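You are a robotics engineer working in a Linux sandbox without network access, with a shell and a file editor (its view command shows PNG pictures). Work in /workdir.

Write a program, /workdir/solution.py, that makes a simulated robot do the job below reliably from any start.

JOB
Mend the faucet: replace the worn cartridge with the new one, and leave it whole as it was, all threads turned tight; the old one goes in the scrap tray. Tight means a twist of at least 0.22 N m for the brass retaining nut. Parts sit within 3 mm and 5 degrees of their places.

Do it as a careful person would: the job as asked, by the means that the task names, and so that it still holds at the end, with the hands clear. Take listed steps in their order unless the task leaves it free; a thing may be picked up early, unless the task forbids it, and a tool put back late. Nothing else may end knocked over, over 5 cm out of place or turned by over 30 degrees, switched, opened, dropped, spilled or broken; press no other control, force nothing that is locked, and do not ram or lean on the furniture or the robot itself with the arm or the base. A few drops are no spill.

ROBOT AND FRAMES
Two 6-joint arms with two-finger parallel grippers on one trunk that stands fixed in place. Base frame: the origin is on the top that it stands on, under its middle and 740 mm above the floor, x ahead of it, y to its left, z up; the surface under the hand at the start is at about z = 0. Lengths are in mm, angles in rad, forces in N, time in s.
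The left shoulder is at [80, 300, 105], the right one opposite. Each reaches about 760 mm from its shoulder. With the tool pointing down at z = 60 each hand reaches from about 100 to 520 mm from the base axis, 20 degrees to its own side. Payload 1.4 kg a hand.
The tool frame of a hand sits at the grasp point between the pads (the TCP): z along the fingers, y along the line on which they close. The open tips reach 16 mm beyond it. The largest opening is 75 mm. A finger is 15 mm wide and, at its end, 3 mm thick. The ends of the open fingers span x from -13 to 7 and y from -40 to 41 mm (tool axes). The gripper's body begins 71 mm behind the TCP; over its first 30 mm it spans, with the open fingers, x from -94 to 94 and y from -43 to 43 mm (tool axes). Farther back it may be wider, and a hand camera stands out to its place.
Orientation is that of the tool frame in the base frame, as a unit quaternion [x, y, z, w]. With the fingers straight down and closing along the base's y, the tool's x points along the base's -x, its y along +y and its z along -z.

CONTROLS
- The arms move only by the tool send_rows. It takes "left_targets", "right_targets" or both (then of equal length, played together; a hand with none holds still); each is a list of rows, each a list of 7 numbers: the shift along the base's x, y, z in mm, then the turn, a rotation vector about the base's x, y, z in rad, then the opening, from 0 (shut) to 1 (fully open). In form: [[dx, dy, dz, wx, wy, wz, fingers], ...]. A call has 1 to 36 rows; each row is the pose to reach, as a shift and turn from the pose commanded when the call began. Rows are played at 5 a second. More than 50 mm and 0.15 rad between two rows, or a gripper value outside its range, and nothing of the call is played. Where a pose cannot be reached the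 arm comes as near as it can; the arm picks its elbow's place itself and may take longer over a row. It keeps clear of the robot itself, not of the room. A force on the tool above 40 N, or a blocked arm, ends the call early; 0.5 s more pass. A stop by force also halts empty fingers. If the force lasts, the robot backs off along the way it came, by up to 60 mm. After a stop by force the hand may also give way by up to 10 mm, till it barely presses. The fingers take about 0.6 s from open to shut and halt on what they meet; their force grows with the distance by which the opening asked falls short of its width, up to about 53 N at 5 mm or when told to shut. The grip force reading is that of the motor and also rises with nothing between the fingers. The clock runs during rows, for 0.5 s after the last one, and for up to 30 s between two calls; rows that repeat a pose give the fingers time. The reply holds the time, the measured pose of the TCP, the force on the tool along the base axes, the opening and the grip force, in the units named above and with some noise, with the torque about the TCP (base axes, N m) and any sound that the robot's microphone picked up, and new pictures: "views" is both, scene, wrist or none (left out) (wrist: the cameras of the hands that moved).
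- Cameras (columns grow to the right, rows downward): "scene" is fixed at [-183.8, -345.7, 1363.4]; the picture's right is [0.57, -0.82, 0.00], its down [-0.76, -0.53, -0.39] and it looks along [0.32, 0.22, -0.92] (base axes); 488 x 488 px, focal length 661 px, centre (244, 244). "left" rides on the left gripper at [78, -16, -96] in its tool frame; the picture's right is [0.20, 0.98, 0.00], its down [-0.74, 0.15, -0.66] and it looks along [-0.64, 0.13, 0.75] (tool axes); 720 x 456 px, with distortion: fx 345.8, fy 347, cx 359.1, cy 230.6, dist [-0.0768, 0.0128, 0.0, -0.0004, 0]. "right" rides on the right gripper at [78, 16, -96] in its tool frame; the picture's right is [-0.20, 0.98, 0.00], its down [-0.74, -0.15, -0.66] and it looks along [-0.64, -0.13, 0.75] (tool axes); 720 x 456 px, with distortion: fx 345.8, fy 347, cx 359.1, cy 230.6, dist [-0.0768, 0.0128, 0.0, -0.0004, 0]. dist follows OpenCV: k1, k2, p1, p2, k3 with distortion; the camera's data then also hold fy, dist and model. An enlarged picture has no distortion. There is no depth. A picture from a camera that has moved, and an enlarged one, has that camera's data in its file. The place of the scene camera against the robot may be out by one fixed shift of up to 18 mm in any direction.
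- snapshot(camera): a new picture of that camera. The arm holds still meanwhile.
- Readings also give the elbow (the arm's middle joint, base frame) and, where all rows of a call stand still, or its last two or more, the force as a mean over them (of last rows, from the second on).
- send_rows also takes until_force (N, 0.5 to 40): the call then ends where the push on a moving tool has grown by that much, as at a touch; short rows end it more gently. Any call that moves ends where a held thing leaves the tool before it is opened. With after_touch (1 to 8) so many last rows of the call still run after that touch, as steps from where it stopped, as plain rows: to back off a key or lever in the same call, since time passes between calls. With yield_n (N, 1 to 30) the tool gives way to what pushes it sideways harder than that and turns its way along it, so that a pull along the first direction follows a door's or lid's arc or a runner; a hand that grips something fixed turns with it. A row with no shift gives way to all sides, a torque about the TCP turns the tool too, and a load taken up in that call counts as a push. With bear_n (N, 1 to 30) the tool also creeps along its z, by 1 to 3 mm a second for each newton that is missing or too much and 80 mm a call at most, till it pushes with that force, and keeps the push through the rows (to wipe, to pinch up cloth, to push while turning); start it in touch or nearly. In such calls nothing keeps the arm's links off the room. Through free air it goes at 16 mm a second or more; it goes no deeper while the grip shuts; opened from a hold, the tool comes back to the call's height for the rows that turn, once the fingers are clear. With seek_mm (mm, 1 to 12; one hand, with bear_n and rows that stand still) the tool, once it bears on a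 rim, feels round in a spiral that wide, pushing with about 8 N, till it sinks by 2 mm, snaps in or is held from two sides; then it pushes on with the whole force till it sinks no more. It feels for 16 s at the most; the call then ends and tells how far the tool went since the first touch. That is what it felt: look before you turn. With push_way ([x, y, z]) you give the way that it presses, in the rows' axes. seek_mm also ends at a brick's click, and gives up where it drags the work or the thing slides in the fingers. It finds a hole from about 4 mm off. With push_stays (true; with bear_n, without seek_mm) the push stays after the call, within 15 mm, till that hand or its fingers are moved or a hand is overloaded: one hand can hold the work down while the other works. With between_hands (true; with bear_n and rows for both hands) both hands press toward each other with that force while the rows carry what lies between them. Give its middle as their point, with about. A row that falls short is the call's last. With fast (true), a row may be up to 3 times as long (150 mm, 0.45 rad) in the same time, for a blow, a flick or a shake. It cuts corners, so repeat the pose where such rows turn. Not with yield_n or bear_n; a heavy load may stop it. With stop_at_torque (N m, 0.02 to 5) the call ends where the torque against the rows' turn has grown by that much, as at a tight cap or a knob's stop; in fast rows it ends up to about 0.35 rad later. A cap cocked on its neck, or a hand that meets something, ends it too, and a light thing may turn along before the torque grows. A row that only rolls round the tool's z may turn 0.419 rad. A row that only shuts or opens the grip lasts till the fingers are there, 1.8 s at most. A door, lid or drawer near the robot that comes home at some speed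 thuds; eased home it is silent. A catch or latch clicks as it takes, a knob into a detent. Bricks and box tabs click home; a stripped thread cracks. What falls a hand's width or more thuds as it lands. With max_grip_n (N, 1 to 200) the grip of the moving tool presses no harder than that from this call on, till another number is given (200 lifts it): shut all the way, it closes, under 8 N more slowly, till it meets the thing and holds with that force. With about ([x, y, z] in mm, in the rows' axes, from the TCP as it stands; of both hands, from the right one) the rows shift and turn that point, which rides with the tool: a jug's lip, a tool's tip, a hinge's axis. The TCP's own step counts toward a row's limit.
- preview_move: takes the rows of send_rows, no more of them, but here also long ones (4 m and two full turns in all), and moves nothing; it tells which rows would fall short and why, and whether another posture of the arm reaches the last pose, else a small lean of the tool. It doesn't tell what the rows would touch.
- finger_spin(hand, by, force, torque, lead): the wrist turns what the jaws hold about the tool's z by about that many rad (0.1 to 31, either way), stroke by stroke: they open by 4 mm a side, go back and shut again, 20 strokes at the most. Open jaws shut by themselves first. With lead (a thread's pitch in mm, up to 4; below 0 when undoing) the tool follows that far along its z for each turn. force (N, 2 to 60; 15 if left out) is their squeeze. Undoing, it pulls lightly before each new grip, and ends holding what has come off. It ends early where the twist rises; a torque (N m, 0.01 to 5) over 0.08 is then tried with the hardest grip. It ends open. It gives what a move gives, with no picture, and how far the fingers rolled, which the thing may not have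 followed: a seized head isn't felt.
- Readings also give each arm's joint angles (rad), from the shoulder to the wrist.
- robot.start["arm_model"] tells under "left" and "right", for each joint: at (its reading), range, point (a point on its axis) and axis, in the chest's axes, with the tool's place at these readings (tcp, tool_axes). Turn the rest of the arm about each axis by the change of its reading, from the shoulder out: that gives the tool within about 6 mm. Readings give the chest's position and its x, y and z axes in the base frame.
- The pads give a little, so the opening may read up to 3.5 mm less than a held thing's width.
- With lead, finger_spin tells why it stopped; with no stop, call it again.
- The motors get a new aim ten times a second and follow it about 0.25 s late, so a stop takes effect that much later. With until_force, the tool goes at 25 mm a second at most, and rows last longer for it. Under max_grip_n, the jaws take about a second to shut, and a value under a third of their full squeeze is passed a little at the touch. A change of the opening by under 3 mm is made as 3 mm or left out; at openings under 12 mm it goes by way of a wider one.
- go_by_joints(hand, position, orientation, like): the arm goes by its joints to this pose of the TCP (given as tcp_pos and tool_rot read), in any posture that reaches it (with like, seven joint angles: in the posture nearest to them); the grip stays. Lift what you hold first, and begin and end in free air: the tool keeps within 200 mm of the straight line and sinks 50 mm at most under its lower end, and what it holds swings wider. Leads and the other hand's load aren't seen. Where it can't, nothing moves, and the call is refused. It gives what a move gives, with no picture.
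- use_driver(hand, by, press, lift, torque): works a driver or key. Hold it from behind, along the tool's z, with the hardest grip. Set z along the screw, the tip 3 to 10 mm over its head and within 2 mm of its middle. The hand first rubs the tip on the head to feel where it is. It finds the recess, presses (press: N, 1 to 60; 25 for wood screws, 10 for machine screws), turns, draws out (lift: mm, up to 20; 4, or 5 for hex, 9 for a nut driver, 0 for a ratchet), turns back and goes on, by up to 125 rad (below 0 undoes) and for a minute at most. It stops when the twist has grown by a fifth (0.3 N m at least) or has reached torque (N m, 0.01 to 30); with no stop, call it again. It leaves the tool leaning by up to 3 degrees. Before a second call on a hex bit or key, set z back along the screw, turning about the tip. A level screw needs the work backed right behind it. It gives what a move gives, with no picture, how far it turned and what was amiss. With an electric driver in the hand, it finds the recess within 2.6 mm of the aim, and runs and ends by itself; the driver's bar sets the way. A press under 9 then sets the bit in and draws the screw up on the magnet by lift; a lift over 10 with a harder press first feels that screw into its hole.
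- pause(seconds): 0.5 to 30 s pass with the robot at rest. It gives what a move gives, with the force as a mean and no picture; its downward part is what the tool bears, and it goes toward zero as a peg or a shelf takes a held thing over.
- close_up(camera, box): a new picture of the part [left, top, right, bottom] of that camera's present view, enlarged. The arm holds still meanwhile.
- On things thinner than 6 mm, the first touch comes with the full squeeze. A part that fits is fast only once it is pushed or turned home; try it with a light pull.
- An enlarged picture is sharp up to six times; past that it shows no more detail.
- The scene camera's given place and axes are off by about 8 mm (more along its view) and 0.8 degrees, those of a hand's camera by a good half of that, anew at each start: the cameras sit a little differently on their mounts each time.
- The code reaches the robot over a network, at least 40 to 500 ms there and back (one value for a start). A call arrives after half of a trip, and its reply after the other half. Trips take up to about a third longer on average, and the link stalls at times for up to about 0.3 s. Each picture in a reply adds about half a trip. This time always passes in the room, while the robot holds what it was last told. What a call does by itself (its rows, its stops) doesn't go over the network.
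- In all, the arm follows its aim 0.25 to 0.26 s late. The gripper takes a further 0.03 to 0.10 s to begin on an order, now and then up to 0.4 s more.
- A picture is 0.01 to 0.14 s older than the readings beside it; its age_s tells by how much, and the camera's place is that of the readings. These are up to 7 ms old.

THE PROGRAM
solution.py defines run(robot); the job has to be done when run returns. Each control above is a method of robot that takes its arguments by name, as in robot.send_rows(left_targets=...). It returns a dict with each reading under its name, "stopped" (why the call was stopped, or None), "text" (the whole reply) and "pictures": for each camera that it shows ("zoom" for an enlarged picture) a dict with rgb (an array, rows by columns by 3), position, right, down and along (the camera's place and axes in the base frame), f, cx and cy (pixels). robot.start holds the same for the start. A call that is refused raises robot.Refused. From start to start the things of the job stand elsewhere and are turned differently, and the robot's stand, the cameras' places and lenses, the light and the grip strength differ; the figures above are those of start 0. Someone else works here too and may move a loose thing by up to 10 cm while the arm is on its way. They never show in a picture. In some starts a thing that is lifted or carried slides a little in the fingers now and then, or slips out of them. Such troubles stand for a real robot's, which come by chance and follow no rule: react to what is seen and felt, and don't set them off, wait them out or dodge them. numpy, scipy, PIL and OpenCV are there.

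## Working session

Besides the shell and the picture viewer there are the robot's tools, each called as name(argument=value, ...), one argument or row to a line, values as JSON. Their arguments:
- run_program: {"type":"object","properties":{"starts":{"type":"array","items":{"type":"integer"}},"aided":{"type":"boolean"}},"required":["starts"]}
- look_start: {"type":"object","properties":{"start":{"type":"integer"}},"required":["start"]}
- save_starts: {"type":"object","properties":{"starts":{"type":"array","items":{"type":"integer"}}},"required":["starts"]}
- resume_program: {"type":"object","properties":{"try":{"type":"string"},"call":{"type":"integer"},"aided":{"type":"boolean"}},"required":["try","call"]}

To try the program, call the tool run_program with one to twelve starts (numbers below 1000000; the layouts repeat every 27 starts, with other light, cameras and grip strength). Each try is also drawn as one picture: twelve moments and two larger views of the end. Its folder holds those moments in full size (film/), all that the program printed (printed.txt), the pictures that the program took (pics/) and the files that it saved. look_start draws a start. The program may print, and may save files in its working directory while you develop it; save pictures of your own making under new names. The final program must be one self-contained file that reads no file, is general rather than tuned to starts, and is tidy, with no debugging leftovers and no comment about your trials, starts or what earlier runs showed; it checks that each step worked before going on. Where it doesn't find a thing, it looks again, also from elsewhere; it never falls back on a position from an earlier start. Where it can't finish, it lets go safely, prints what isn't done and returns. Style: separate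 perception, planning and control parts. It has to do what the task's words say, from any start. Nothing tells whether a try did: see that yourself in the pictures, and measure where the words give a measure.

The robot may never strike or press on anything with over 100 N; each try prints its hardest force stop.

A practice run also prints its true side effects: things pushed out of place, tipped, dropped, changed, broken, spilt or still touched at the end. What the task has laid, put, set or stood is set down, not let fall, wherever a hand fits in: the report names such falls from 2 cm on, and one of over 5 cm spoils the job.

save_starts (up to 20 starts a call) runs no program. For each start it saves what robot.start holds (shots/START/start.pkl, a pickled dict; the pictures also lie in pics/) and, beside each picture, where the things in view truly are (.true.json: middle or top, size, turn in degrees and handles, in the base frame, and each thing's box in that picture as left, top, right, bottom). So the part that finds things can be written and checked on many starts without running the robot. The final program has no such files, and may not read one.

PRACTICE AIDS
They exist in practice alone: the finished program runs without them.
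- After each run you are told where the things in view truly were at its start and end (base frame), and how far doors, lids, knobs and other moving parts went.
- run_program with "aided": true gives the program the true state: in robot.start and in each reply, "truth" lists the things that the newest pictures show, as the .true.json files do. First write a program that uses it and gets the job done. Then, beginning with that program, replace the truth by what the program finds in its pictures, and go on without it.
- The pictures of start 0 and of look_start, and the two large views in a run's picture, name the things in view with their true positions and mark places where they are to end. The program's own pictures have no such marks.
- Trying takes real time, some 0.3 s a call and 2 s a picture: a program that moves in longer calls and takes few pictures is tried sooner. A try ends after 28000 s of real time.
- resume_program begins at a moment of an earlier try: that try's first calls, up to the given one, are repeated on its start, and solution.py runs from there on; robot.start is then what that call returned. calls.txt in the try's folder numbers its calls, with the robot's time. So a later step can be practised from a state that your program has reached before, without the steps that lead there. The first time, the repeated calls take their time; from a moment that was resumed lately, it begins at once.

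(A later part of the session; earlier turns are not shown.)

```bash
cd /workdir; cat src/d_world.py
```

```text
# ----------------------------------------------------------------------------
# Keeping track of where things are
# ----------------------------------------------------------------------------

class Part:
    """A part of the faucet, with what carries it: the faucet, the table, an arm, or None while it is lost.

    width    what the opening reads when the part is held
    tips     the height in its own frame that the fingertips stay above
    facings  the ways that a hand may face to hold it
    waist    the height and the width at which it is held when it has fallen over
    gates    the lifts above its seat at which it is lined up before it goes lower
    landing  the lift at which it comes to rest before it is pressed or turned home
    rest     how it stands on the table
    falls    the turns about its y axis by which it may have fallen over
    wobble   how far it may be turned about its own axes from where it is thought to be
    """

    facings = ALL_ROUND

    def __init__(self, name, carrier):
        self.name, self.carrier, self.local = name, carrier, HOME

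    @property
    def pose(self):
        return self.carrier.pose @ self.local if self.carrier else self.local

    @property
    def middle(self):
        return carry(self.pose, middle_of(self.solids))

    @property
    def lift(self):
        return self.local[2, 3]

    def put(self, carrier, pose):
        self.carrier, self.local = carrier, inverse(carrier.pose) @ pose if carrier else pose

    def seat(self, faucet, lift=0.0, yaw=0.0):
        self.carrier, self.local = faucet, raised(turn(Z * yaw), lift)

    def guesses(self, pose, spread):
        """The pose, and its turns about each axis that it may be well off about."""
        turns = [0.75 * sign * far * axis for far, axis in zip(spread[3:], HOME[:3, :3]) for sign in (1, -1)
                 if far > 0.09]
        return [pose] + [pose @ turn(vector, middle_of(self.solids)) for vector in turns]

    def stances(self, point):
        """For each way to stand or lie, the poses all round with the part's bulk at this point."""
        ways = [turn(rotation_vector(self.rest)), *(turn(Y * fall * DEG) for fall in self.falls)]
        return [[pose @ shift(-self.solids[0].middle) for pose in turns_of(shift(point) @ way, ALL_ROUND)]
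                for way in ways]


class Lever(Part):
    solids, width, tips, waist, gates, landing = LEVER, 34.6, 147, (150, 34.6), (19,), 2
    facings = np.add.outer((-90, 90), np.arange(-30, 31, 10)).ravel() * DEG
    rest, falls, wobble = turn(X * 11 * DEG, -18 * Y) @ shift(-144 * Z), (90, 180, 270), (0.05, 0.05, 0.15)


class Dome(Part):
    solids, width, tips, waist, gates, landing = DOME, 48.4, 118.5, (122, 48.4), (48, 22), 1.5
    rest, falls, wobble = shift(-115 * Z), (90, 180), (0.02, 0.02, 0.002)


class Nut(Part):
    solids, width, tips, waist, gates, landing = NUT, 31.4, 124.5, (116, 36.8), (52, 29), 6
    facings = np.arange(30, 360, 60) * DEG
    rest, falls, wobble = shift(-111 * Z), (90, 180), (0.02, 0.02, 0.45)


class Cartridge(Part):
    solids, width, tips, waist, gates, landing = CARTRIDGE, 22.7, 124.5, (101, 32.6), (52, 35), 4
    rest, falls, wobble = shift(-77 * Z), (90,), (0.2, 0.2, 0.002)


class Table:
    """The table top, with the grid cells that are not free. It carries whatever lies loose."""

    pose, taken = HOME, None


class Faucet:
    """The faucet's pose: `pose` as the last sight showed it, and `steady` from a Kalman filter
    that also learns the joint offsets of the arms from all sights of it."""

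    TOP = shift(Z * 130)
    NOISE = np.diag(np.square([1.5] * 3 + [0.008] * 3))

    def __init__(self, chains):
        self.chains, self.lost = chains, True
        self.pose = self.steady = self.covariance = None

    def restart(self, sight, seen):
        self.steady, self.lost = shift(place(seen) * (1, 1, 0)) @ turn(Z * yaw_of(seen)), False
        self.covariance = np.diag(np.square([0.03] * 6 * len(self.chains) + [40, 40, 0.1]))
        self.update(sight, seen)

    def update(self, sight, seen):
        chain, before = sight.camera.chain, sight.tool
        first = 6 * self.chains.index(chain)
        slope = np.zeros((6, len(self.covariance)))
        slope[:, first:first + 6] = -chain.jacobian(sight.joints, place(seen @ self.TOP))
        slope[[0, 1, 5], [-3, -2, -1]] = 1
        self.covariance[-3:, -3:] += np.diag(np.square([0.3, 0.3, 0.002]))
        gain = self.covariance @ slope.T @ inverse(slope @ self.covariance @ slope.T + self.NOISE)
        step = gain @ difference(seen @ self.TOP, self.steady @ self.TOP)
        self.covariance -= gain @ slope @ self.covariance
        for each, change in zip(self.chains, step[:-3].reshape(-1, 6)):
            each.offsets += change
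        self.steady = moved(self.steady, [*step[-3:-1], 0, 0, 0, step[-1]])
        self.pose = sight.tool @ inverse(before) @ seen


class World:
    """All that is known of the things on the table."""

    SURE = 0.45     # share of a thing's outline that has to be found
    CLEAR = 0.65    # share that leaves no doubt

    def __init__(self, chains):
        self.chains, self.faucet, self.table, self.tray = chains, Faucet(chains), Table(), None
        self.lever, self.dome = Lever("lever", self.faucet), Dome("dome", self.faucet)
        self.nut, self.worn = Nut("nut", self.faucet), Cartridge("worn cartridge", self.faucet)
        self.new = Cartridge("new cartridge", None)
        self.parts = [self.lever, self.dome, self.nut, self.worn, self.new]

    def bodies(self, without=()):
        """The faucet and the parts as (solids, pose)."""
        parts = [(part.solids, part.pose) for part in self.parts if part.carrier and part not in without]
        return parts + ([] if self.faucet in without else [(FAUCET, self.faucet.pose)])

    def assembly(self):
        """The parts that are known to sit in their very places, and their solids with the faucet's."""
        home = [part for part in (self.lever, self.dome, self.worn, self.new)
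                if part.carrier is self.faucet and np.allclose(part.local, HOME)]
        return home, sum((part.solids for part in home), FAUCET)

    def is_on_faucet(self, part, pose):
        x, y, z = carry(inverse(self.faucet.pose) @ pose, part.solids[0].middle)
        return np.hypot(x, y) < 50 and z > 90

    def is_in_tray(self, part):
        return np.all(np.abs(carry(inverse(self.tray), carry(part.pose, part.solids[0].middle))) < (45, 65, 40))

    def found(self, part, pose):
        """Note where a lost part has turned up: loose, or back in its place."""
        local = inverse(self.faucet.pose) @ pose
        x, y, z = carry(local, part.solids[0].middle) - part.solids[0].middle
        if np.hypot(x, y) < 6 and abs(z) < 14 and tilt_of(local) < 0.15:
            part.seat(self.faucet, max(z, 0.1), yaw_of(local))
        else:
            part.put(self.table, pose)

    def lose(self, part):
        """Note that a part is not where it was thought to be."""
        if part.carrier is self.faucet:
            self.faucet.lost = True
        else:
            part.put(None, part.pose)

    def spot_faucet(self, sights):
        pose, share, sight = find_faucet(sights, self.assembly()[1])
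        if share < self.SURE:
            raise Trouble("the faucet is not to be seen")
        self.faucet.restart(sight, pose)

    def map_table(self, sights):
        """Note the clutter and the tray, and about where the new cartridge is if that is not known."""
        self.table.taken, self.tray = clutter(sights), find_tray(sights)
        for spot in spots_in(np.any([blue_cells(sight) for sight in sights], 0))[:1]:
            if not self.new.carrier:
                self.new.put(None, shift(spot) @ self.new.rest)

    def see_faucet(self, sight, rough=False):
        """Correct the faucet's pose and the arm's joint offsets. Returns whether it was seen."""
        (home, solids), expected = self.assembly(), self.faucet.steady
        others = self.bodies(without=[self.faucet, *home])
        fit = HOME, 0.0
        if not rough:
            fit = sight.locate(solids, [expected], 8, 4, [3, 3, 2, 0.015, 0.015, 0.02], others)
        if fit[1] < self.SURE:
            tilts = itertools.product((-4, 0, 4), (-4, 0, 4), (-8, -4, 0, 4, 8))
            guesses = [turn(np.multiply(tilt, DEG), place(expected @ Faucet.TOP)) @ expected for tilt in tilts]
            fit = sight.locate(solids, guesses, 36, 24, ROUGH, others, tries=6)
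        if fit[1] >= self.SURE:
            self.faucet.update(sight, fit[0])
        return fit[1] >= self.SURE

    def see(self, part, sight):
        """Correct a part's pose. Returns whether it was seen about where it was thought to be."""
        if part.carrier is self.faucet:
            return self.see_faucet(sight)
        searches = [(30, 20, [20, 20, 12, 0.25, 0.25, part.wobble[2]])]
        if part.carrier is self.table:
            searches.insert(0, (30, 8, [20, 20, 5, *part.wobble]))
        elif part.carrier.camera is sight.camera:
            searches.insert(0, (10, 8, [2.5, 2.5, 2.5, 0.1, 0.1, min(part.wobble[2], 0.08)]))
        for reach, depth, spread in searches:
            pose, share = sight.locate(part.solids, part.guesses(part.pose, spread), reach, depth, spread,
                                       self.bodies(without=[part]))
            if share >= self.SURE:
                part.put(part.carrier, pose)
                return True
        return False

    def gauge(self, part, sight):
        """How high a part on the faucet sits above its seat, and how it is turned there."""
        spread = [0.1, 0.1, 4, 0.005, 0.005, part.wobble[2]]
        level = self.faucet.pose @ turn(Z * yaw_of(part.local))
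        guesses = [guess for lift in (0, 3, 6) for guess in part.guesses(raised(level, lift), spread)]
        pose, share = sight.locate(part.solids, guesses, 0, 0, spread, self.bodies(without=[part]))
        if share < 0.7 * self.SURE:
            part.put(None, part.pose)
            raise Trouble(f"the {part.name} is not to be seen on the faucet")
        local = inverse(self.faucet.pose) @ pose
        return local[2, 3], yaw_of(local)

    def suspects(self, part, sight, earlier):
        """Points in a sight where a lost part may be, those nearest to where it was first."""
        view, points = sight.views[0], []
        for spot in spots_in(blue_cells(sight) if part is self.new else changed_cells(sight, earlier)):
            on_slab = view.at_height(view.project(spot), 30)
            ground = 30 * (SLAB.distance(carry(inverse(self.faucet.pose), on_slab - Z)) < 0)
            points.append(view.at_height(view.project(spot), ground + 18))
        points = [point for point in points if not hidden_by(self.bodies(), point[None], view.eye)[0]]
        points.sort(key=lambda point: np.linalg.norm(point - part.middle))
        on_top = carry(self.faucet.pose, part.solids[0].middle + 15 * Z)
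        return points[:4] + [on_top] * bool(np.linalg.norm(on_top - part.middle) < 130 and sight.shows(on_top))

    def identify(self, part, sight, point):
        """The likeliest way for a lost part to stand or lie near a point: (pose, share of outline found)."""
        spread = [15, 15, 10, 0.15, 0.15, part.wobble[2]]
        fits = [(None, 0.0)]
        for guesses in part.stances(point):
            pose, share = sight.locate(part.solids, guesses, 20, 20, spread, self.bodies())
            if sight.is_blue(carry(pose, part.solids[0].middle)) == (part is self.new):
                fits.append((pose, share))
        return best_of(fits)
```

```bash
cd /workdir; cat src/e_chain.py src/f_plan.py src/g_arm.py
```

```text
# ============================================================================
# Planning: kinematics, calibration, grips, routes and parking places
# ============================================================================

class Chain:
    """An arm with a turning base, three pitch joints and a wrist that tilts and rolls.

    `offsets` are what the joints' true angles differ from their readings. The methods
    take and give readings, and poses of where the tool truly is.
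    """

    def __init__(self, model, chest):
        used = [i for i, axis in enumerate(model["axis"]) if any(axis)]
        self.zero, self.limits, points, axes = (np.array(model[k])[used] for k in ("at", "range", "point", "axis"))
        self.points, self.axes = carry(chest, points), unit(axes) @ chest[:3, :3].T
        self.tool = chest @ frame(model["tcp"], model["tool_axes"])
        self.offsets = np.zeros(6)
        self.limits[0], self.limits[2, 0] = (-1.55, 1.55), 0.5    # the arm stays ahead of the post, its elbow bent
        hanging = np.array([0, *self.zero[1:3], np.pi - self.zero[1:3].sum(), np.pi / 2, 0])
        self.zero, (self.points, self.axes, self.tool) = hanging, self.unfold(hanging)
        self.base = self.points[0] * (1, 1, 0)
        self.wrist = np.array([*self.points[5, :2], self.points[4, 2]])

    def unfold(self, angles):
        """Points and axes of the joints, and the tool's pose, at these true angles."""
        motion, points, axes = np.eye(4), [], []
        for point, axis, angle in zip(self.points, self.axes, angles - self.zero):
            points.append(carry(motion, point))
            axes.append(motion[:3, :3] @ axis)
            motion = motion @ turn(axis * angle, point)
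        return np.array(points), np.array(axes), motion @ self.tool

    def fold(self, pose):
        """The true angles that put the tool at this pose; NaN where it is too far."""
        motion = pose @ inverse(self.tool)
        out = carry(motion, self.wrist) - self.points[0]
        r = turn(-Z * bearing(out)) @ motion
        pitch, tilt, roll = np.arctan2(r[0, 2], r[2, 2]), -np.arcsin(r[1, 2]), np.arctan2(r[1, 0], r[1, 1])
        first, upper, fore, last = (complex(x, -z) for x, _, z in np.diff([*self.points[:4], self.wrist], axis=0))
        span = complex(np.hypot(*out[:2]), -out[2]) - first - last * np.exp(1j * pitch)
        cosine = (abs(span) ** 2 - abs(upper) ** 2 - abs(fore) ** 2) / (2 * abs(upper * fore))
        if abs(cosine) > 1:
            return np.full(6, np.nan)
        elbow = np.arccos(cosine) - np.angle(fore / upper)
        shoulder = np.angle(span / (upper + fore * np.exp(1j * elbow)))
        turns = [bearing(out), shoulder, elbow, wrap(pitch - shoulder - elbow), tilt, roll]
        return self.zero + turns * np.sign(self.axes.sum(1))

    def pose_at(self, joints):
        return self.unfold(joints + self.offsets)[2]

    def joints_for(self, pose):
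        return self.fold(pose) - self.offsets

    def jacobian(self, joints, point):
        points, axes, _ = self.unfold(joints + self.offsets)
        return np.vstack([np.cross(axes, point - points).T, axes.T])

    def margin(self, pose):
        """How far the joints stay from their limits at this pose."""
        joints = self.joints_for(pose)
        return np.nan_to_num(min(*(joints - self.limits[:, 0]), *(self.limits[:, 1] - joints)), nan=-1)

    def outward(self, point):
        return bearing(point - self.base)

    def within_reach(self, pose, pivot=(0, 0, 0)):
        """The pose, leaning outward about a point of the tool by as little as wrist and elbow need."""
        axis = heading(self.outward(carry(pose @ inverse(self.tool), self.wrist)) - np.pi / 2)
        for lean in np.arange(0, 1.2, 0.005):
            leaning = turn(axis * lean, carry(pose, pivot)) @ pose
            elbow, wrist = self.joints_for(leaning)[2:4]
            if elbow >= self.limits[2, 0] + 0.03 and wrist <= self.limits[3, 1] - 0.03:
                return leaning
        raise Trouble("a pose is out of reach")


def hand_pose(position, facing, lean=0.0):
    """The hand with its camera looking toward `facing` and its tips leaning that way by `lean`."""
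    return shift(position) @ turn(Z * facing) @ turn(Y * (np.pi - lean))


def facing_of(tool):
    return bearing(tool[:3, 1]) - np.pi / 2


PAD = np.array([0.0, 0.0, 10.0])     # where the pads take hold, in the tool frame
HAND_BALLS = np.array([(x, side * y, z, radius) for side in (1, -1) for x, y, z, radius in [
    (82, 16, -104, 26), (0, 0, -110, 45), (0, 0, -180, 45), (0, 42, -54, 12), (-58, 42, -56, 12),
    (-45, 18, -88, 18), (-77, 18, -88, 18)]])
FINGER_POINTS = [(x, y, z) for xs, y, z in [((-7, 7), 3, 15), ((-17, 7), 5, 2), ((-28, -10, 7), 8, -12),
                                            ((-42, -17, 7), 15, -28), ((-56, -25, 7), 22, -45)] for x in xs]
TRAVEL_HEIGHT = 215
WORK_DEPTH = 450    # farther ahead than this, the hand comes near what stands behind the work
ROOMS = 5, -4, -12  # least gaps round the hand's generous outline: as a rule, and where nothing else will do
PLAY = 28           # mm by which the fingers open wider than a part


class Grip:
    """A way to hold a part: the tool's pose in the part's frame, and the width between the pads."""

    def __init__(self, height, facing, lean, width):
        self.tool, self.width = hand_pose(Z * height, facing, lean) @ shift(-PAD), width


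def upright_grips(part, leans=(0, 4, 8, 12, 16, 20, 25, 30, 35, 40)):
    return [Grip(part.tips + 5 * np.cos(lean) + 7.5 * np.sin(lean), facing, lean, part.width)
            for lean in np.multiply(leans, DEG) for facing in part.facings]


def tipping_grips(part):
    """Grips on a lying cartridge's neck that also suit it standing."""
    return [Grip(127.5, facing, -54 * DEG, part.width) for facing in ALL_ROUND]


def waist_grips(part):
    """Grips from the side or from beneath, for a part that has fallen over."""
    height, width = part.waist
    return [Grip(height, facing, sign * lean, width)
            for lean in np.arange(60, 151, 15) * DEG for sign in (1, -1) for facing in ALL_ROUND]


def obstacles_for(world, part=None):
    robot = [([POLE], HOME)] + [([PEDESTAL], shift(chain.base)) for chain in world.chains]
    return robot + [([NOZZLE], world.faucet.pose)] + world.bodies(without=[part])


def clearance(tool, obstacles):
    """The gap between the hand, without its fingertips, and the table or an obstacle."""
    centres = carry(tool, HAND_BALLS[:, :3])
    gaps = [centres[:, 2]]
    for solids, pose in obstacles:
        local = carry(inverse(pose), centres)
        gaps += [solid.distance(local) for solid in solids]
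    return (np.min(gaps, 0) - HAND_BALLS[:, 3]).min()


def finger_clearance(tool, opening, obstacles):
    """The gap between the open fingers and an obstacle."""
    points = carry(tool, [(x, side * (opening / 2 + y), z) for side in (1, -1) for x, y, z in FINGER_POINTS])
    return min(solid.distance(carry(inverse(pose), points)).min() for solids, pose in obstacles for solid in solids)


def strain(chain, tool, obstacles, room=ROOMS[0]):
    """How awkward it is to go straight up from this pose; infinite where it cannot be done."""
    tools, lean = [tool, raised(tool, 30)], np.arccos(np.clip(-tool[2, 2], -1, 1))
    if lean > 1 or abs(tool[2, 1]) > 0.2 or (margin := min(map(chain.margin, tools))) < 0.06:
        return np.inf
    if (gap := min(clearance(each, obstacles) for each in tools)) < room:
        return np.inf
    ahead = np.max(carry(tool, HAND_BALLS[:, :3])[:, 0] + HAND_BALLS[:, 3]) - WORK_DEPTH
    return (0.5 * lean + 0.1 * abs(chain.joints_for(tool)[5]) + 2 * max(0.12 - margin, 0)
            + 0.01 * max(25 - gap, 0) + 0.01 * max(ahead, 0))


def taking_strain(world, chain, part, grip, room):
    """The strain of taking a part where it is, where the open fingers need room too."""
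    tool, obstacles = part.pose @ grip.tool, obstacles_for(world, part)
    cost = strain(chain, tool, obstacles, room)
    if part.carrier is world.table and np.isfinite(cost):
        cost += 0.06 * max(5 - finger_clearance(tool, grip.width + PLAY, obstacles), 0)
    return cost


def free_places(world, chain, part, rest):
    """Poses of the part on bare table near the arm; the roomy ones, and those handy for its next use, first."""
    x, y = GRID[..., 0], np.abs(GRID[..., 1])
    free = ~world.table.taken & (x < WORK_DEPTH)
    for other in world.parts:
        if other.carrier is world.table and other is not part:
            for solid in other.solids:
                free &= np.linalg.norm((GRID - carry(other.pose, solid.middle))[..., :2], axis=2) > 36
    room = CELL * cv2.distanceTransform(np.pad(free, 1).astype(np.uint8), cv2.DIST_L2, 5)[1:-1, 1:-1]
    _, patches = cv2.connectedComponents((room > 12).astype(np.uint8))
    ahead = (np.abs(GRID - chain.base - 220 * X) < (100, 130, 1)).all(-1)
    out = np.linalg.norm(GRID - chain.base, axis=2)
    usable = np.isin(patches, patches[ahead & (room > 12)]) & (room > 30) & (out > 170) & (out < 390)
    use = place(world.tray if part is world.worn else world.faucet.pose)
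    user = min((each.base for each in world.chains), key=lambda base: np.linalg.norm(base - use))
    score = np.minimum(room, 60) - 0.15 * np.abs(np.linalg.norm(GRID - user, axis=2) - 250)
    score -= 0.1 * np.maximum(y - 420, 0) + 0.2 * np.maximum(np.abs(x - 260) - 70, 0)
    score[~usable] = -np.inf
    poses = []
    while len(poses) < 100 and np.isfinite(score.max()):
        spot = GRID[np.unravel_index(score.argmax(), score.shape)]
        score[np.linalg.norm(GRID - spot, axis=2) < 40] = -np.inf
        for pose in turns_of(shift(spot), ALL_ROUND):
            cells = (carry(pose @ rest, [solid.middle for solid in part.solids]) - GRID[0, 0])[:, :2] / CELL
            if sample(room, cells[None]).min() > 26:
                poses.append(pose @ rest)
    return poses


class Move:
    """An arm takes a part by a grip, to bring it to a goal or, without one, to the other hand."""

    def __init__(self, cost, chain, grip, goal=None):
        self.cost, self.chain, self.grip, self.goal = cost, chain, grip, goal


def takes_of(world, part, grips, room):
    """The ways for either arm to take a part by one of the grips, the easiest first."""
    takes = [Move(taking_strain(world, chain, part, grip, room), chain, grip)
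             for chain in world.chains for grip in grips]
    return sorted((take for take in takes if np.isfinite(take.cost)), key=lambda take: take.cost)


def easiest_move(world, part, takes, goals_of):
    """The easiest move from one of the takes to one of `goals_of(chain)`, or None."""
    obstacles, best, goals = obstacles_for(world, part), Move(np.inf, None, None), {}
    for take in takes:
        if take.cost >= best.cost:
            break
        if take.chain not in goals:
            goals[take.chain] = goals_of(take.chain)
        for rank, goal in enumerate(goals[take.chain]):
            cost = take.cost + strain(take.chain, goal @ take.grip.tool, obstacles) + 0.001 * rank
            if cost < best.cost:
                best = Move(cost, take.chain, take.grip, goal)
    return best if best.chain else None


def plan_move(world, part, goals):
    """The next move with a part: to one of the goals if that can be done, else to a better place or stance."""
    obstacles, upright = obstacles_for(world, part), upright_grips(part)

    def suits(chain, grip, pose):
        return np.isfinite(strain(chain, pose @ grip.tool, obstacles))

    def standing(chain):
        places = free_places(world, chain, part, part.rest)
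        onward = [(each, grip) for each in world.chains for grip in upright
                  if any(suits(each, grip, goal) for goal in goals)]
        return [pose for pose in places if not onward or any(suits(*way, pose) for way in onward)]

    def lying(chain):
        places = free_places(world, chain, part, shift(17 * Z) @ turn(Y * np.pi / 2) @ shift(-110 * Z))
        return [pose for pose in places if any(suits(chain, grip, pose) and chain.margin(pose @ grip.tool) > 0.25
                                               for grip in tipping_grips(part))]

    options = [(upright, lambda chain: goals), (upright, standing)]
    if isinstance(part, Cartridge):
        options += [(tipping_grips(part), standing), (waist_grips(part), lying)]
    for room in ROOMS:
        for grips, goals_of in options:
            if move := easiest_move(world, part, takes_of(world, part, grips, room), goals_of):
                return move
        takes = takes_of(world, part, waist_grips(part), room)
        takes.sort(key=lambda take: take.cost - 0.1 * min(taking_over(part, take.grip.tool)[0], 8))
        for take in takes[:12]:
            if plan_hand_over(world, part, take.grip.tool, take.chain):
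                return take
    raise Trouble(f"the {part.name} is out of reach")


def taking_over(part, held):
    """The widest gap that a hand can keep from one that holds a part, and the grips from the top that keep it."""
    shut, opened = ([(fingers(part.waist[1] + play), held)] for play in (0, PLAY))

    def gap(grip):
        centres = [carry(tool, HAND_BALLS[:, :3]) for tool in (held, grip.tool)]
        bodies = np.linalg.norm(centres[0][:, None] - centres[1], axis=2) - HAND_BALLS[:, 3] - HAND_BALLS[:, 3:]
        return min(finger_clearance(grip.tool, grip.width + PLAY, shut),
                   finger_clearance(grip.tool, grip.width, opened), bodies.min() / 5)

    grips = upright_grips(part, leans=[0])
    gaps = np.array([gap(grip) for grip in grips])
    return gaps.max(), list(itertools.compress(grips, gaps > min(gaps.max() - 1, 8)))


def plan_hand_over(world, part, held, giver):
    """Where an arm whose tool is at `held` on a part holds it up, and the other arm's grip; or None."""
    taker = next(chain for chain in world.chains if chain is not giver)
    obstacles, grips, best, way = obstacles_for(world, part), taking_over(part, held)[1], 0.12, None

    def ease(chain, tool):
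        margin = min(chain.margin(tool), chain.margin(tool @ shift(-90 * Z)))
        return min(margin, clearance(tool, obstacles) / 100) if margin > best else margin

    spots = itertools.product((240, 310), (-60, 0, 60), (280,))
    for spot, swing, slope, roll in itertools.product(spots, (60, 90, 120), (30, 60, 75, 90, 120), ALL_ROUND):
        pose = turn(Z * np.sign(taker.base[1]) * swing * DEG) @ turn(Y * slope * DEG) @ turn(Z * roll)
        pose = shift(spot) @ pose @ shift(-part.solids[0].middle)
        giving = ease(giver, pose @ held)
        for grip in grips if giving > best else ():
            if (both := min(giving, ease(taker, pose @ grip.tool))) > best:
                best, way = both, (pose, grip)
    return way


def turning_pose(part, facing):
    """The hand straight above a part on the faucet, to turn it."""
    return hand_pose(carry(part.pose, Z * (part.tips + 5.5)), facing) @ shift(-PAD)


def turning_range(chain, part, obstacles):
    """The widest range of facings through which the hand can turn a part on the faucet."""
    facings = chain.outward(part.middle) + np.arange(-105, 106, 5) * DEG
    tight = [clearance(turning_pose(part, facing), obstacles) < 12 for facing in facings]
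    blocked = [-1, *np.flatnonzero(tight), len(facings)]
    widest = np.argmax(np.diff(blocked))
    if blocked[widest + 1] - blocked[widest] < 15:
        raise Trouble(f"there is no room to turn the {part.name}")
    return facings[blocked[widest] + 1], facings[blocked[widest + 1] - 1]


def way_up(pose):
    """Poses from this one straight up into the free air above everything."""
    rise = max(TRAVEL_HEIGHT - pose[2, 3], 0)
    return [raised(pose, lift) for lift in np.linspace(0, rise, int(np.ceil(rise / 35)) + 1)]


def overview_pose(chain, azimuth, out, sense):
    """The hand high up with its camera looking down on the table beside it."""
    return hand_pose(chain.base + out * heading(azimuth) + 225 * Z, azimuth + sense * np.pi / 2, -25 * DEG)


# ============================================================================
# Control
# ============================================================================

class Stopped(Trouble):
    """The robot ended a move early."""


class Dropped(Trouble):
    """A held part left the fingers."""


class Arm:
    """One arm with its gripper and its camera.

    Its joints are soft and have friction, so each is aimed a little past where it is wanted.
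    """

    FRICTION = np.array([4.8, 6, 9.5, 10, 7.5, 7.3]) * 1e-3     # rad by which a moving joint trails its aim,
    FRICTION_PER_MM = np.array([0, 0.021, 0, 0, 0, 0]) * 1e-3   # and more for each mm that the arm reaches out
    STIFFNESS = np.array([80, 80, 90, 10, 10, 8]) * 1e3     # N mm per rad

    def __init__(self, robot, side):
        self.robot, self.side, self.sense = robot, side, 1 if side == "left" else -1
        start = robot.start
        self.chain = Chain(start["arm_model"][side], frame(start["chest position"], start["chest axes"]))
        self.read(start)
        self.camera = HandCamera(self.chain, start["pictures"][side], self.pose)
        self.aim, self.aim_known, self.sag = self.joints, False, np.zeros(6)
        self.fingers, self.held_width, self.pivot = 1.0, 0.0, PAD
        self.heard, self.retired, self.stations = "", False, []

    def read(self, reply):
        axes = Rotation.from_quat(reply[f"{self.side}_tool_rot"]).as_matrix().T
        self.joints = self.chain.fold(frame(reply[f"{self.side}_tcp_pos"], axes))
        self.opening, self.twist = reply[f"{self.side}_opening"], reply[f"{self.side}_torque"][2]
        self.reply = reply

    @property
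    def pose(self):
        return self.chain.pose_at(self.joints)

    def friction(self, pose):
        return self.FRICTION + self.FRICTION_PER_MM * np.linalg.norm((place(pose) - self.chain.base)[:2])

    def miss(self, pose):
        """The way from where the pivot is to where it would be at this pose."""
        return carry(pose, self.pivot) - carry(self.pose, self.pivot)

    def rows_to(self, first, last, stride, swing):
        """Aims from one to the other that lie no farther apart than a row may."""
        for count in range(1, 200):
            aims = np.linspace(first, last, count + 1)
            poses = [self.chain.unfold(aim)[2] for aim in aims]
            steps = np.array([difference(b, a) for a, b in zip(poses, poses[1:])]).reshape(-1, 2, 3)
            if np.all(np.linalg.norm(steps, axis=2) <= (stride, swing)):
                return list(aims[1:])
        raise Trouble("a move is out of reach")

    def play(self, aims, stride=46, **options):
        """Send joint aims as rows."""
        swing = 0.42 if options.get("fast") else 0.14
        aims = np.clip(aims, self.chain.limits[:, 0] + 0.004, self.chain.limits[:, 1] - 0.004)
        aims = [aim for a, b in zip([self.aim, *aims], aims) for aim in self.rows_to(a, b, stride, swing)]
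        for first in range(0, len(aims), 36):
            batch, origin = aims[first:first + 36], self.chain.unfold(self.aim)[2]
            rows = [[*difference(self.chain.unfold(aim)[2], origin).tolist(), self.fingers] for aim in batch]
            self.read(self.robot.send_rows(**{f"{self.side}_targets": rows}, views="none", **options))
            self.heard += "".join(line for line in self.reply["text"].splitlines() if line.startswith("heard"))
            self.aim, self.retired = batch[-1], False
            stopped = self.reply["stopped"] or "out of reach" in self.reply["text"] and "a pose is out of reach"
            if stopped:
                self.aim, self.aim_known = self.joints, False
            if self.held_width and (self.opening < 4 or "left the tool" in str(stopped)):
                self.held_width = 0.0
                raise Dropped("a part slipped from the fingers")
            if stopped:
                raise Stopped(stopped)

    def follow(self, poses, push=0.0, **options):
        """Lead the tool through the poses, while it pushes upward with `push` newtons."""
        aims, last, lead = [], self.joints, None
        for pose in poses:
            joints = self.chain.joints_for(self.chain.within_reach(pose, self.pivot))
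            give = push * self.chain.jacobian(joints, carry(pose, self.pivot))[2] / self.STIFFNESS
            lead = np.clip(give / 1.5e-3, -1, 1) if lead is None else lead
            lead, last = np.clip(lead + (joints - last) / 1.5e-3, -1, 1), joints
            aims.append(joints - self.sag + give + lead * self.friction(pose))
        self.play(aims + aims[-1:], **options)

    def slide(self, pose, step=6.0, push=0.0):
        """Move in a straight line, by `step` mm a row."""
        start = self.pose
        way, angle = np.linalg.norm(difference(pose, start).reshape(2, 3), axis=1)
        count = int(max(way / step, angle / 0.1)) + 1
        self.follow([blend(start, pose, (k + 1) / count) for k in range(count)], push)

    def settle(self, pose):
        """Come to rest right at a pose close by: a dying tremble takes the friction out."""
        joints = self.chain.joints_for(self.chain.within_reach(pose, self.pivot))
        way = np.where(joints > self.joints, 1, -1) * self.friction(pose)
        self.play([joints - self.sag + size * way for size in np.repeat([1.6, -1.4, 1.2, -1, 0.8, -0.5, 0], 2)[:-1]])
        slope, miss = self.chain.jacobian(joints, carry(pose, self.pivot))[:3], self.miss(pose)
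        self.sag = np.clip(self.sag - 0.7 * np.linalg.pinv(slope) @ np.clip(miss, -3, 3), -0.008, 0.008)

    def travel(self, pose):
        """Go to a pose by way of the free air above everything."""
        if not self.aim_known:
            self.follow(way_up(self.pose))
            self.renew_aim()
        self.follow(way_up(self.pose)[1:] + way_up(pose)[::-1], stride=32 if self.held_width else 46)

    def renew_aim(self):
        """After a stop the robot's aim is only roughly known: give it one outright."""
        aim = np.clip(self.aim, self.chain.limits[:, 0] + 0.05, self.chain.limits[:, 1] - 0.05)
        pose = self.chain.unfold(aim)[2]
        self.read(self.robot.go_by_joints(hand=self.side, position=place(pose).tolist(),
                                          orientation=Rotation.from_matrix(pose[:3, :3]).as_quat().tolist(),
                                          like=self.reply[f"{self.side}_joint angles"]))
        self.aim, self.aim_known = aim, True

    def retire(self):
        """Wait out of the other arm's way."""
        if not self.retired:
            self.travel(hand_pose(self.chain.base + 240 * heading(0.5 * self.sense) + TRAVEL_HEIGHT * Z,
                                  0.5 * self.sense))
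            self.retired = True

    def roll(self, angle):
        """Turn the wrist's aim by a small angle, counterclockwise seen from above. Returns whether it could."""
        aim = self.aim + np.eye(6)[5] * angle * self.chain.axes[5, 2]
        if abs(aim[5]) > self.chain.limits[5, 1]:
            return False
        self.play([aim])
        return True

    def relax(self):
        self.play([self.joints - self.sag])

    def open_to(self, opening):
        """Set the opening that the next move goes to."""
        self.fingers, self.held_width, self.pivot = min(opening / 75, 1.0), 0.0, PAD

    def release(self, opening):
        self.relax()
        self.open_to(opening)
        self.play([self.aim])

    def back_off(self):
        """Open the fingers and draw them back along their length."""
        self.release(self.opening + PLAY)
        self.slide(self.pose @ shift(-90 * Z), step=12)

    def shut(self, width):
        """Shut the fingers. Returns whether they hold something of this width."""
        self.fingers = 0.0
        self.play([self.aim])
        self.held_width = self.opening if abs(self.opening - width) < 2.5 else 0.0
        return self.held_width > 0

    def look(self, point=None, radius=55):
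        """Take a wide picture, and a close one round the point."""
        picture = self.robot.snapshot(camera=self.side)["pictures"][self.side]
        sight = Sight(self.camera, picture, self.opening, loaded=self.held_width > 0)
        self.joints, view = sight.joints, sight.views[0]
        if point is not None and sight.shows(point):
            half = radius * view.pixels_per_mm(point)
            box = np.clip([view.project(point) - half, view.project(point) + half], 0, view.size)
            reply = self.robot.close_up(camera=self.side, box=box.ravel().tolist())
            sight.pictures.append(View(reply["pictures"]["zoom"]))
        return sight

    def scan(self):
        """Sights of all the table round the arm. The first ones are kept, and calibrate the camera."""
        if not self.stations:
            self.slide(hand_pose(self.chain.base + (270, 0, 170), 0), step=40)
        sights = []
        for azimuth in self.sense * np.arange(60, -61, -20) * DEG:
            self.travel(overview_pose(self.chain, azimuth, 240, self.sense))
            sights.append(self.look())
        if not self.stations:
            self.camera.calibrate(sights)
            self.stations = sights
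        return sights

    def overview(self, point):
        """A sight of the table that shows the point clear of the fingers."""
        out = np.clip(np.linalg.norm((point - self.chain.base)[:2]) + 70, 220, 400)
        self.travel(overview_pose(self.chain, self.chain.outward(point) + self.sense * 40 / out, out, self.sense))
        return self.look()
```

```bash
cd /workdir; cat src/h_job.py
```

```text
# ----------------------------------------------------------------------------
# Handling parts
# ----------------------------------------------------------------------------

class Handler:
    """Takes, carries, fits and turns parts with one arm, checking each move by sight and feel."""

    HOVER = 50      # mm short of a grip from where the hand looks first

    def __init__(self, arm, world):
        self.arm, self.world = arm, world
        self.source = None      # where the held part was picked up

    def look_at(self, part):
        return self.world.see(part, self.arm.look(part.middle))

    def expect(self, part):
        """Look at a part that is in no hand. If it is not where it was thought to be, it counts as lost."""
        if not self.look_at(part):
            self.world.lose(part)
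            raise Trouble(f"the {part.name} is not where it was")

    def meet_faucet(self):
        """Look at the faucet from several sides, to learn where the hand truly is."""
        seen = 0
        for roll in (0, 1.3, -1.3):
            top = place(raised(self.world.faucet.steady, 222))
            facing = self.arm.chain.outward(top) + roll
            pose = self.arm.chain.within_reach(hand_pose(top - 15 * heading(facing), facing))
            if self.arm.chain.margin(pose) > 0 and clearance(pose, obstacles_for(self.world)) > 25:
                self.arm.travel(pose)
                seen += self.world.see_faucet(self.arm.look(), rough=True)
        if not seen:
            self.world.faucet.lost = True
            raise Trouble("the faucet is not to be seen from close by")

    def search(self, part):
        """Look for a lost part from the arm's stations, the nearest first: (pose, share of outline found)."""
        arm, world, fits = self.arm, self.world, [(None, 0.0)]
        arm.open_to(75)
        for station in sorted(arm.stations, key=lambda each: np.linalg.norm(each.middle - part.middle)):
            arm.travel(station.tool)
            for point in world.suspects(part, arm.look(), station):
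                fits.append(world.identify(part, arm.look(point, 70), point))
                if fits[-1][1] >= world.CLEAR:
                    return fits[-1]
        return best_of(fits)

    def look_for_tray(self):
        """Find the tray anew. Returns how far it is from where it was."""
        before = self.world.tray
        tray = None if before is None else find_tray([self.arm.overview(place(before))])
        tray = find_tray(self.arm.scan()) if tray is None else tray
        if tray is None:
            raise Trouble("the scrap tray is not to be seen")
        self.world.tray = tray
        return place(tray) - place(tray if before is None else before)

    def reach_for(self, part, tool, back=Z):
        """Bring the open fingers round a part, against the direction `back`.
        `tool()` gives their pose from the part as it is seen."""
        arm = self.arm
        arm.follow([shift(back * gap) @ tool() for gap in np.linspace(self.HOVER, 0, 7)[[0, 0, 1, 2, 3, 4, 5, 6]]])
        self.look_at(part)
        for tolerance in (1.3, 1.8, 2.5, 4):
            if np.linalg.norm(arm.miss(tool())) < tolerance:
                return
            arm.settle(tool())
        raise Trouble(f"the fingers do not get to the {part.name}")

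    def grasp(self, part, grip, back=Z):
        self.reach_for(part, lambda: part.pose @ grip.tool, back)
        if not self.arm.shut(grip.width):
            raise Trouble(f"the fingers missed the {part.name}")

    def hold(self, part):
        """Note that the part now goes with the hand."""
        part.put(self.arm, part.pose)
        self.arm.pivot = place(part.local @ inverse(part.rest))

    def pick(self, part, grip):
        """Pick a part up. Returns False, having done nothing, if a look shows that this needs a new plan."""
        before = part.middle
        self.arm.open_to(grip.width + PLAY)
        self.arm.travel(raised(part.pose @ grip.tool, self.HOVER))
        self.expect(part)
        cost = taking_strain(self.world, self.arm.chain, part, grip, ROOMS[-1] - 2)
        if np.linalg.norm(part.middle - before) > 25 or np.isinf(cost):
            return False
        self.grasp(part, grip)
        self.lift_off(part)
        return True

    def lift_off(self, part):
        """Draw a gripped part straight up, harder while it sticks."""
        arm, start, before = self.arm, self.arm.pose, (part.carrier, part.local)
        lift = part.gates[0] - part.lift if part.carrier is self.world.faucet else 40
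        self.source = part.pose
        self.hold(part)
        for pull in (0, 8, 16, 24, 32):
            with suppress(Stopped):
                arm.slide(raised(start, lift + 4), push=pull)
            if arm.pose[2, 3] - start[2, 3] > lift - 5:
                return
        part.carrier, part.local = before
        raise Trouble(f"the {part.name} does not come off")

    def take_over(self, part, giver):
        """Take a part that has fallen over from the other hand, by its top."""
        arm, leaver, self.source = self.arm, self.arm, None
        if not (way := plan_hand_over(self.world, part, inverse(part.local), giver.arm.chain)):
            raise Trouble(f"the {part.name} cannot be handed over")
        pose, grip = way
        giver.arm.travel(pose @ inverse(part.local) @ shift(-90 * Z))
        giver.look_at(part)
        giver.arm.slide(pose @ inverse(part.local), step=15)
        arm.open_to(grip.width + PLAY)
        try:
            arm.travel(part.pose @ grip.tool @ shift(-90 * Z))
            arm.slide(part.pose @ grip.tool @ shift(-self.HOVER * Z), step=12)
            if not self.look_at(part):
                raise Trouble(f"the {part.name} is not to be seen in the other hand")
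            self.grasp(part, grip, back=part.pose[:3, 2])
            self.hold(part)
            leaver = giver.arm
        finally:
            leaver.back_off()
            leaver.retire()

    def set_down(self, part, goal):
        """Lower the held part till it is felt to stand, and let go of it."""
        arm = self.arm
        arm.travel(raised(goal @ inverse(part.local), 35))
        self.look_at(part)
        tool = goal @ inverse(part.local)
        for lift in range(5, -30, -6):
            arm.slide(raised(tool, lift), step=6 if lift > 0 else 3)
            if arm.pose[2, 3] - tool[2, 3] - lift > 3:
                break
        else:
            raise Trouble(f"the {part.name} finds nothing to stand on")
        part.put(self.world.table, shift(-arm.miss(tool)) @ goal)
        arm.release(arm.opening + PLAY)
        arm.slide(raised(arm.pose, self.HOVER), step=12)
        self.expect(part)

    def park(self, part):
        """Set the held part down on bare table, or else back where it came from."""
        obstacles = obstacles_for(self.world, part)
        goals = free_places(self.world, self.arm.chain, part, part.rest)
        costs = [strain(self.arm.chain, goal @ inverse(part.local), obstacles) + 0.001 * rank
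                 for rank, goal in enumerate(goals)]
        if np.isfinite(min(costs, default=np.inf)):
            self.set_down(part, goals[np.argmin(costs)])
        elif self.source is not None and not self.world.is_on_faucet(part, self.source):
            self.set_down(part, self.source)
        else:
            raise Trouble(f"there is no room for the {part.name}")

    def line_up(self, part, yaw, lift, tolerance, nudge):
        """Bring the held part over its seat. Returns the tool's pose with the part right in the seat."""
        arm, world = self.arm, self.world
        for tries_left in range(4, -1, -1):
            top = carry(world.faucet.pose, Z * 120)
            sight = arm.look((top + part.middle) / 2, 40 + np.linalg.norm(top - part.middle) / 2)
            if not (world.see_faucet(sight) and world.see(part, sight)):
                raise Trouble(f"the {part.name} is not to be seen over the faucet")
            seated = shift(nudge) @ world.faucet.pose @ turn(Z * yaw) @ inverse(part.local)
            wanted = arm.chain.within_reach(raised(seated, lift), arm.pivot)
            miss = np.linalg.norm(arm.miss(wanted)[:2])
            askew = np.linalg.norm(difference(arm.pose, wanted)[3:])
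            if (miss < tolerance and askew < 0.03) or not tries_left:
                return seated
            if miss > 6 or askew > 0.08:
                arm.slide(wanted)
            arm.settle(wanted)

    def fit(self, part, yaw):
        """Lower the held part onto the faucet as far as it goes by itself. Returns its lift and yaw there."""
        arm, faucet = self.arm, self.world.faucet
        arm.travel(raised(faucet.pose @ turn(Z * yaw) @ inverse(part.local), part.gates[0] + 8))
        arm.heard, stage, lifts = "", 0, [*part.gates, part.landing - 1.5]
        nudges = [size * heading(facing_of(arm.pose) + angle * DEG)
                  for size, angle in ((0, 0), (0, 0), (1.3, 0), (1.3, 180), (1.3, 90), (1.3, 270))]
        while nudges:
            last = stage == len(part.gates) - 1
            seated = self.line_up(part, yaw, lifts[stage], 0.7 if last else 1.5, nudges[0])
            arm.slide(raised(seated, lifts[stage + 1]), step=4)
            local = inverse(faucet.pose) @ part.pose
            if local[2, 3] > lifts[stage + 1] + 5:
                nudges.pop(0)
                arm.slide(raised(seated, lifts[stage]))
            elif last:
                return local[2, 3], yaw_of(local)
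            else:
                stage += 1
        raise Trouble(f"the {part.name} does not go onto the faucet")

    def leave_on_faucet(self, part, lift=0.0, yaw=0.0):
        part.seat(self.world.faucet, lift, yaw)
        self.arm.release(part.width + PLAY)

    def press_home(self, part):
        arm = self.arm
        for push in (12, 20, 28, 36, 46):
            if "snap" in arm.heard:
                break
            with suppress(Stopped):
                arm.follow([arm.pose] * 2, -push, stride=10)
        if "snap" not in arm.heard:
            raise Trouble(f"the {part.name} does not snap home")

    def gauge(self, part):
        """Measure how a part sits on the faucet."""
        sight = self.arm.look(part.middle, 45)
        if not self.world.see_faucet(sight):
            self.world.faucet.lost = True
            raise Trouble("the faucet is not where it was")
        return self.world.gauge(part, sight)

    def stand_by(self, part):
        """Put the open fingers round a part on the faucet. Returns the facings that they can turn between."""
        arm, faucet = self.arm, self.world.faucet
        ends = turning_range(arm.chain, part, obstacles_for(self.world, part))
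        arm.open_to(part.width + 18)
        arm.travel(raised(turning_pose(part, np.mean(ends)), self.HOVER))
        part.seat(faucet, *self.gauge(part))
        self.reach_for(part, lambda: turning_pose(part, np.mean(ends)))
        return ends

    def swing(self, part, facing, step=0.35, **options):
        """Turn the hand about the part's axis till it faces this way."""
        outward = self.arm.chain.outward(part.middle)
        start = outward + wrap(facing_of(self.arm.pose) - outward)
        facings = np.linspace(start, facing, int(abs(facing - start) / step) + 2)[1:]
        self.arm.follow([turning_pose(part, each) for each in facings], fast=step > 0.14, **options)

    def stroke(self, part, first, last, pitch=0.0, **options):
        """Grip a part on the faucet as near facing `first` as it allows, and turn it to facing `last`.
        Returns whether a rise of the twist ended that early. The fingers stay shut."""
        arm, faucet, sense = self.arm, self.world.faucet, np.sign(last - first)
        first += sense * np.min(sense * (yaw_of(part.pose) + part.facings - first) % (2 * np.pi))
        self.swing(part, first)
        if not arm.shut(part.width):
            raise Trouble(f"the fingers missed the {part.name}")
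        before = facing_of(arm.pose)
        try:
            self.swing(part, last, **options)
            return False
        except Stopped:
            return True
        finally:
            angle = (last - first) / 2 + wrap(facing_of(arm.pose) - before - (last - first) / 2)
            part.seat(faucet, max(part.lift + pitch * angle / (2 * np.pi), 0), yaw_of(part.local) + angle)

    def is_loose(self, part):
        """Whether the gripped part follows a light pull."""
        start = self.arm.pose
        self.arm.slide(raised(start, 10), step=4)
        rise = self.arm.pose[2, 3] - start[2, 3]
        if rise > 6:
            part.seat(self.world.faucet, part.lift + rise, yaw_of(part.local))
        return rise > 6

    def wind(self, step, twist):
        """Turn on in small steps till the part resists with this twist. Returns whether it did."""
        arm = self.arm
        for _ in range(12):
            if not arm.roll(step):
                break
            if -np.sign(step) * arm.twist >= twist:
                return True
        return False

    def let_go(self):
        """Put down whatever is held and open the fingers. Such a part is to be looked for afresh."""
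        for part in self.world.parts:
            if part.carrier is self.arm:
                if self.arm.held_width:
                    self.park(part)
                self.world.lose(part)
        if not self.arm.fingers:
            self.arm.release(self.arm.opening + PLAY)


# ============================================================================
# The job
# ============================================================================

class Job:
    """The steps of the repair. Each can be begun again from whatever state a mishap leaves."""

    PITCH = 1.5     # mm that the nut moves in a turn
    TIGHT = 0.6     # N m, well above what is asked for
    MOST_STROKES = 32
    MOST_MOVES = 8
    MOST_TRIES = 7

    def __init__(self, robot):
        self.arms = [Arm(robot, "right"), Arm(robot, "left")]
        self.world = World([arm.chain for arm in self.arms])
        self.hands = [Handler(arm, self.world) for arm in self.arms]

    def hands_near(self, point):
        return sorted(self.hands, key=lambda hand: np.linalg.norm(hand.arm.chain.base - point))

    def hand_at(self, point):
        """The handler of the arm nearest to the point, once the other arm is out of its way."""
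        hand, other = self.hands_near(point)
        other.arm.retire()
        return hand

    def survey(self):
        sights = []
        for arm in sorted(self.arms, key=lambda each: each.retired):
            sights += arm.scan()
            arm.retire()
        self.world.spot_faucet(sights)
        for arm in self.arms[::-1]:
            self.hand_at(arm.chain.base).meet_faucet()
        self.world.map_table(sights)

    def find(self, part):
        """Search for a part if it is lost. Returns whether its place is known."""
        fits = []
        for hand in self.hands_near(part.middle):
            if not part.carrier:
                fits.append(self.hand_at(hand.arm.chain.base).search(part))
                pose, share = best_of(fits)
                if share >= (World.CLEAR if len(fits) < len(self.hands) else World.SURE):
                    self.world.found(part, pose)
        return part.carrier is not None

    def require(self, part):
        if not self.find(part):
            raise Trouble(f"the {part.name} is not to be found")

    def advance(self, part, goals=()):
        """Make one move with a part. If that leaves it in a hand on the way to one of the goals,
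        returns the hand and the goal's number."""
        move = plan_move(self.world, part, goals)
        hand, other = self.hands_near(move.chain.base)
        other.arm.retire()
        if not hand.pick(part, move.grip):
            return None
        for number, goal in enumerate(goals):
            if goal is move.goal:
                return hand, number
        if move.goal is None:
            other.take_over(part, hand)
            other.park(part)
        else:
            hand.set_down(part, move.goal)
        return None

    def fetch(self, part, goals):
        """Get a part into a hand that can bring it to one of the goals: (hand, number of the goal)."""
        self.require(part)
        for _ in range(self.MOST_MOVES):
            if held := self.advance(part, goals):
                return held
        raise Trouble(f"the {part.name} cannot be brought to its place")

    def put_aside(self, part):
        """See to it that a part stands upright, off the faucet."""
        self.require(part)
        for _ in range(self.MOST_MOVES):
            if tilt_of(part.pose) < 0.5 and not self.world.is_on_faucet(part, part.pose):
                return
            self.advance(part)
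        raise Trouble(f"the {part.name} cannot be put aside")

    def put_on(self, part, yaws):
        """Fetch a part and lower it onto the faucet: (the hand that still holds it, its lift, its yaw)."""
        hand, number = self.fetch(part, turns_of(self.world.faucet.pose, yaws))
        return hand, *hand.fit(part, yaws[number])

    def lay_on(self, part):
        """See to it that a part sits on the faucet, however it is turned. Returns the hand to turn it with."""
        self.require(part)
        if part.carrier is not self.world.faucet:
            hand, lift, yaw = self.put_on(part, ALL_ROUND)
            hand.leave_on_faucet(part, lift, yaw)
        return self.hand_at(part.middle)

    def unscrew_nut(self):
        nut = self.world.nut
        self.require(nut)
        if nut.carrier is not self.world.faucet:
            return self.put_aside(nut)
        hand = self.hand_at(nut.middle)
        low, high = hand.stand_by(nut)
        for _ in range(self.MOST_STROKES):
            careful = dict(step=0.13, stop_at_torque=0.35) if nut.lift > nut.landing - 2 else {}
            caught = hand.stroke(nut, low, high, self.PITCH, **careful)
            if (caught or nut.lift > nut.landing - 1) and hand.is_loose(nut):
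                hand.lift_off(nut)
                return hand.park(nut)
            hand.arm.release(nut.width + 18)
        raise Trouble("the nut does not come loose")

    def take_out_worn_cartridge(self):
        """Should it get lost on its way to the tray, the repair goes on and it is looked for again at the end."""
        if self.find(self.world.worn):
            self.scrap_worn_cartridge()

    def scrap_worn_cartridge(self):
        world, worn = self.world, self.world.worn
        self.require(worn)
        if world.tray is None:
            self.hand_at(self.arms[1].chain.base).look_for_tray()
        if world.is_in_tray(worn):
            return
        goals = turns_of(raised(world.tray, 4) @ worn.rest, ALL_ROUND)
        hand, number = self.fetch(worn, goals)
        goal = goals[number]
        for _ in range(3):
            way = hand.look_for_tray()
            goal = shift(way) @ goal
            if np.linalg.norm(way) < 35:
                break
        hand.set_down(worn, goal)

    def check_tray(self):
        self.scrap_worn_cartridge()
        hand = self.hand_at(place(self.world.tray))
        hand.look_for_tray()
        hand.expect(self.world.worn)
        if not self.world.is_in_tray(self.world.worn):
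            raise Trouble("the worn cartridge is not in the tray")

    def put_in_new_cartridge(self):
        """Lower the cartridge in, and turn it under a light push till its pins drop into their holes."""
        new = self.world.new
        hand = self.lay_on(new)
        low, high = hand.stand_by(new)
        for _ in range(6):
            hand.stroke(new, low, high, step=0.1, push=-5, stop_at_torque=0.2)
            new.seat(self.world.faucet, hand.gauge(new)[0], yaw_of(new.local))
            if new.lift < 2:
                hand.wind(0.02, 0.2)
                hand.arm.relax()
                hand.arm.roll(-4 * DEG)
                return hand.leave_on_faucet(new)
            hand.arm.release(new.width + 18)
        raise Trouble("the new cartridge does not drop into its seat")

    def screw_nut_on(self):
        nut = self.world.nut
        hand = self.lay_on(nut)
        low, high = hand.stand_by(nut)
        for _ in range(self.MOST_STROKES):
            caught = hand.stroke(nut, high, low, self.PITCH, step=0.13, push=-3, stop_at_torque=0.3)
            tight = caught and hand.wind(-0.03, self.TIGHT)
            hand.arm.release(nut.width + 18)
            if tight:
                nut.seat(self.world.faucet, *hand.gauge(nut))
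                if nut.lift > 2:
                    raise Trouble("the nut is tight before it is home")
                return
        raise Trouble("the nut does not get tight")

    def snap_on(self, part):
        hand = self.put_on(part, [0.0])[0]
        hand.press_home(part)
        hand.leave_on_faucet(part)
        hand.arm.slide(raised(hand.arm.pose, 30), step=12)
        lift, yaw = hand.gauge(part)
        if lift > 2.5 or abs(yaw) > 4 * DEG:
            raise Trouble(f"the {part.name} does not sit right")

    def attempt(self, step):
        for tries_left in reversed(range(self.MOST_TRIES)):
            try:
                for hand in self.hands:
                    hand.let_go()
                if self.world.faucet.lost:
                    self.survey()
                return step()
            except Trouble as trouble:
                print(f"Trouble: {trouble}.")
                if not tries_left:
                    raise

    def steps(self):
        world = self.world
        return [("stand the new cartridge up", lambda: self.put_aside(world.new)),
                ("take the lever off", lambda: self.put_aside(world.lever)),
                ("take the dome off", lambda: self.put_aside(world.dome)),
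                ("unscrew the nut", self.unscrew_nut),
                ("take the worn cartridge out", self.take_out_worn_cartridge),
                ("put the new cartridge in", self.put_in_new_cartridge),
                ("screw the nut on tight", self.screw_nut_on),
                ("put the dome on", lambda: self.snap_on(world.dome)),
                ("put the lever on", lambda: self.snap_on(world.lever)),
                ("see the worn cartridge in the tray", self.check_tray)]


def run(robot):
    job = Job(robot)
    steps = job.steps()
    try:
        while steps:
            job.attempt(steps[0][1])
            print(f"Done: {steps.pop(0)[0]}.")
    except (Trouble, robot.Refused) as trouble:
        print(f"Stopped: {trouble}. Not done: {', '.join(name for name, _ in steps)}.")
    for hand in sorted(job.hands, key=lambda each: each.arm.retired):
        for action in (hand.let_go, hand.arm.retire):
            with suppress(Trouble, robot.Refused):
                action()
```

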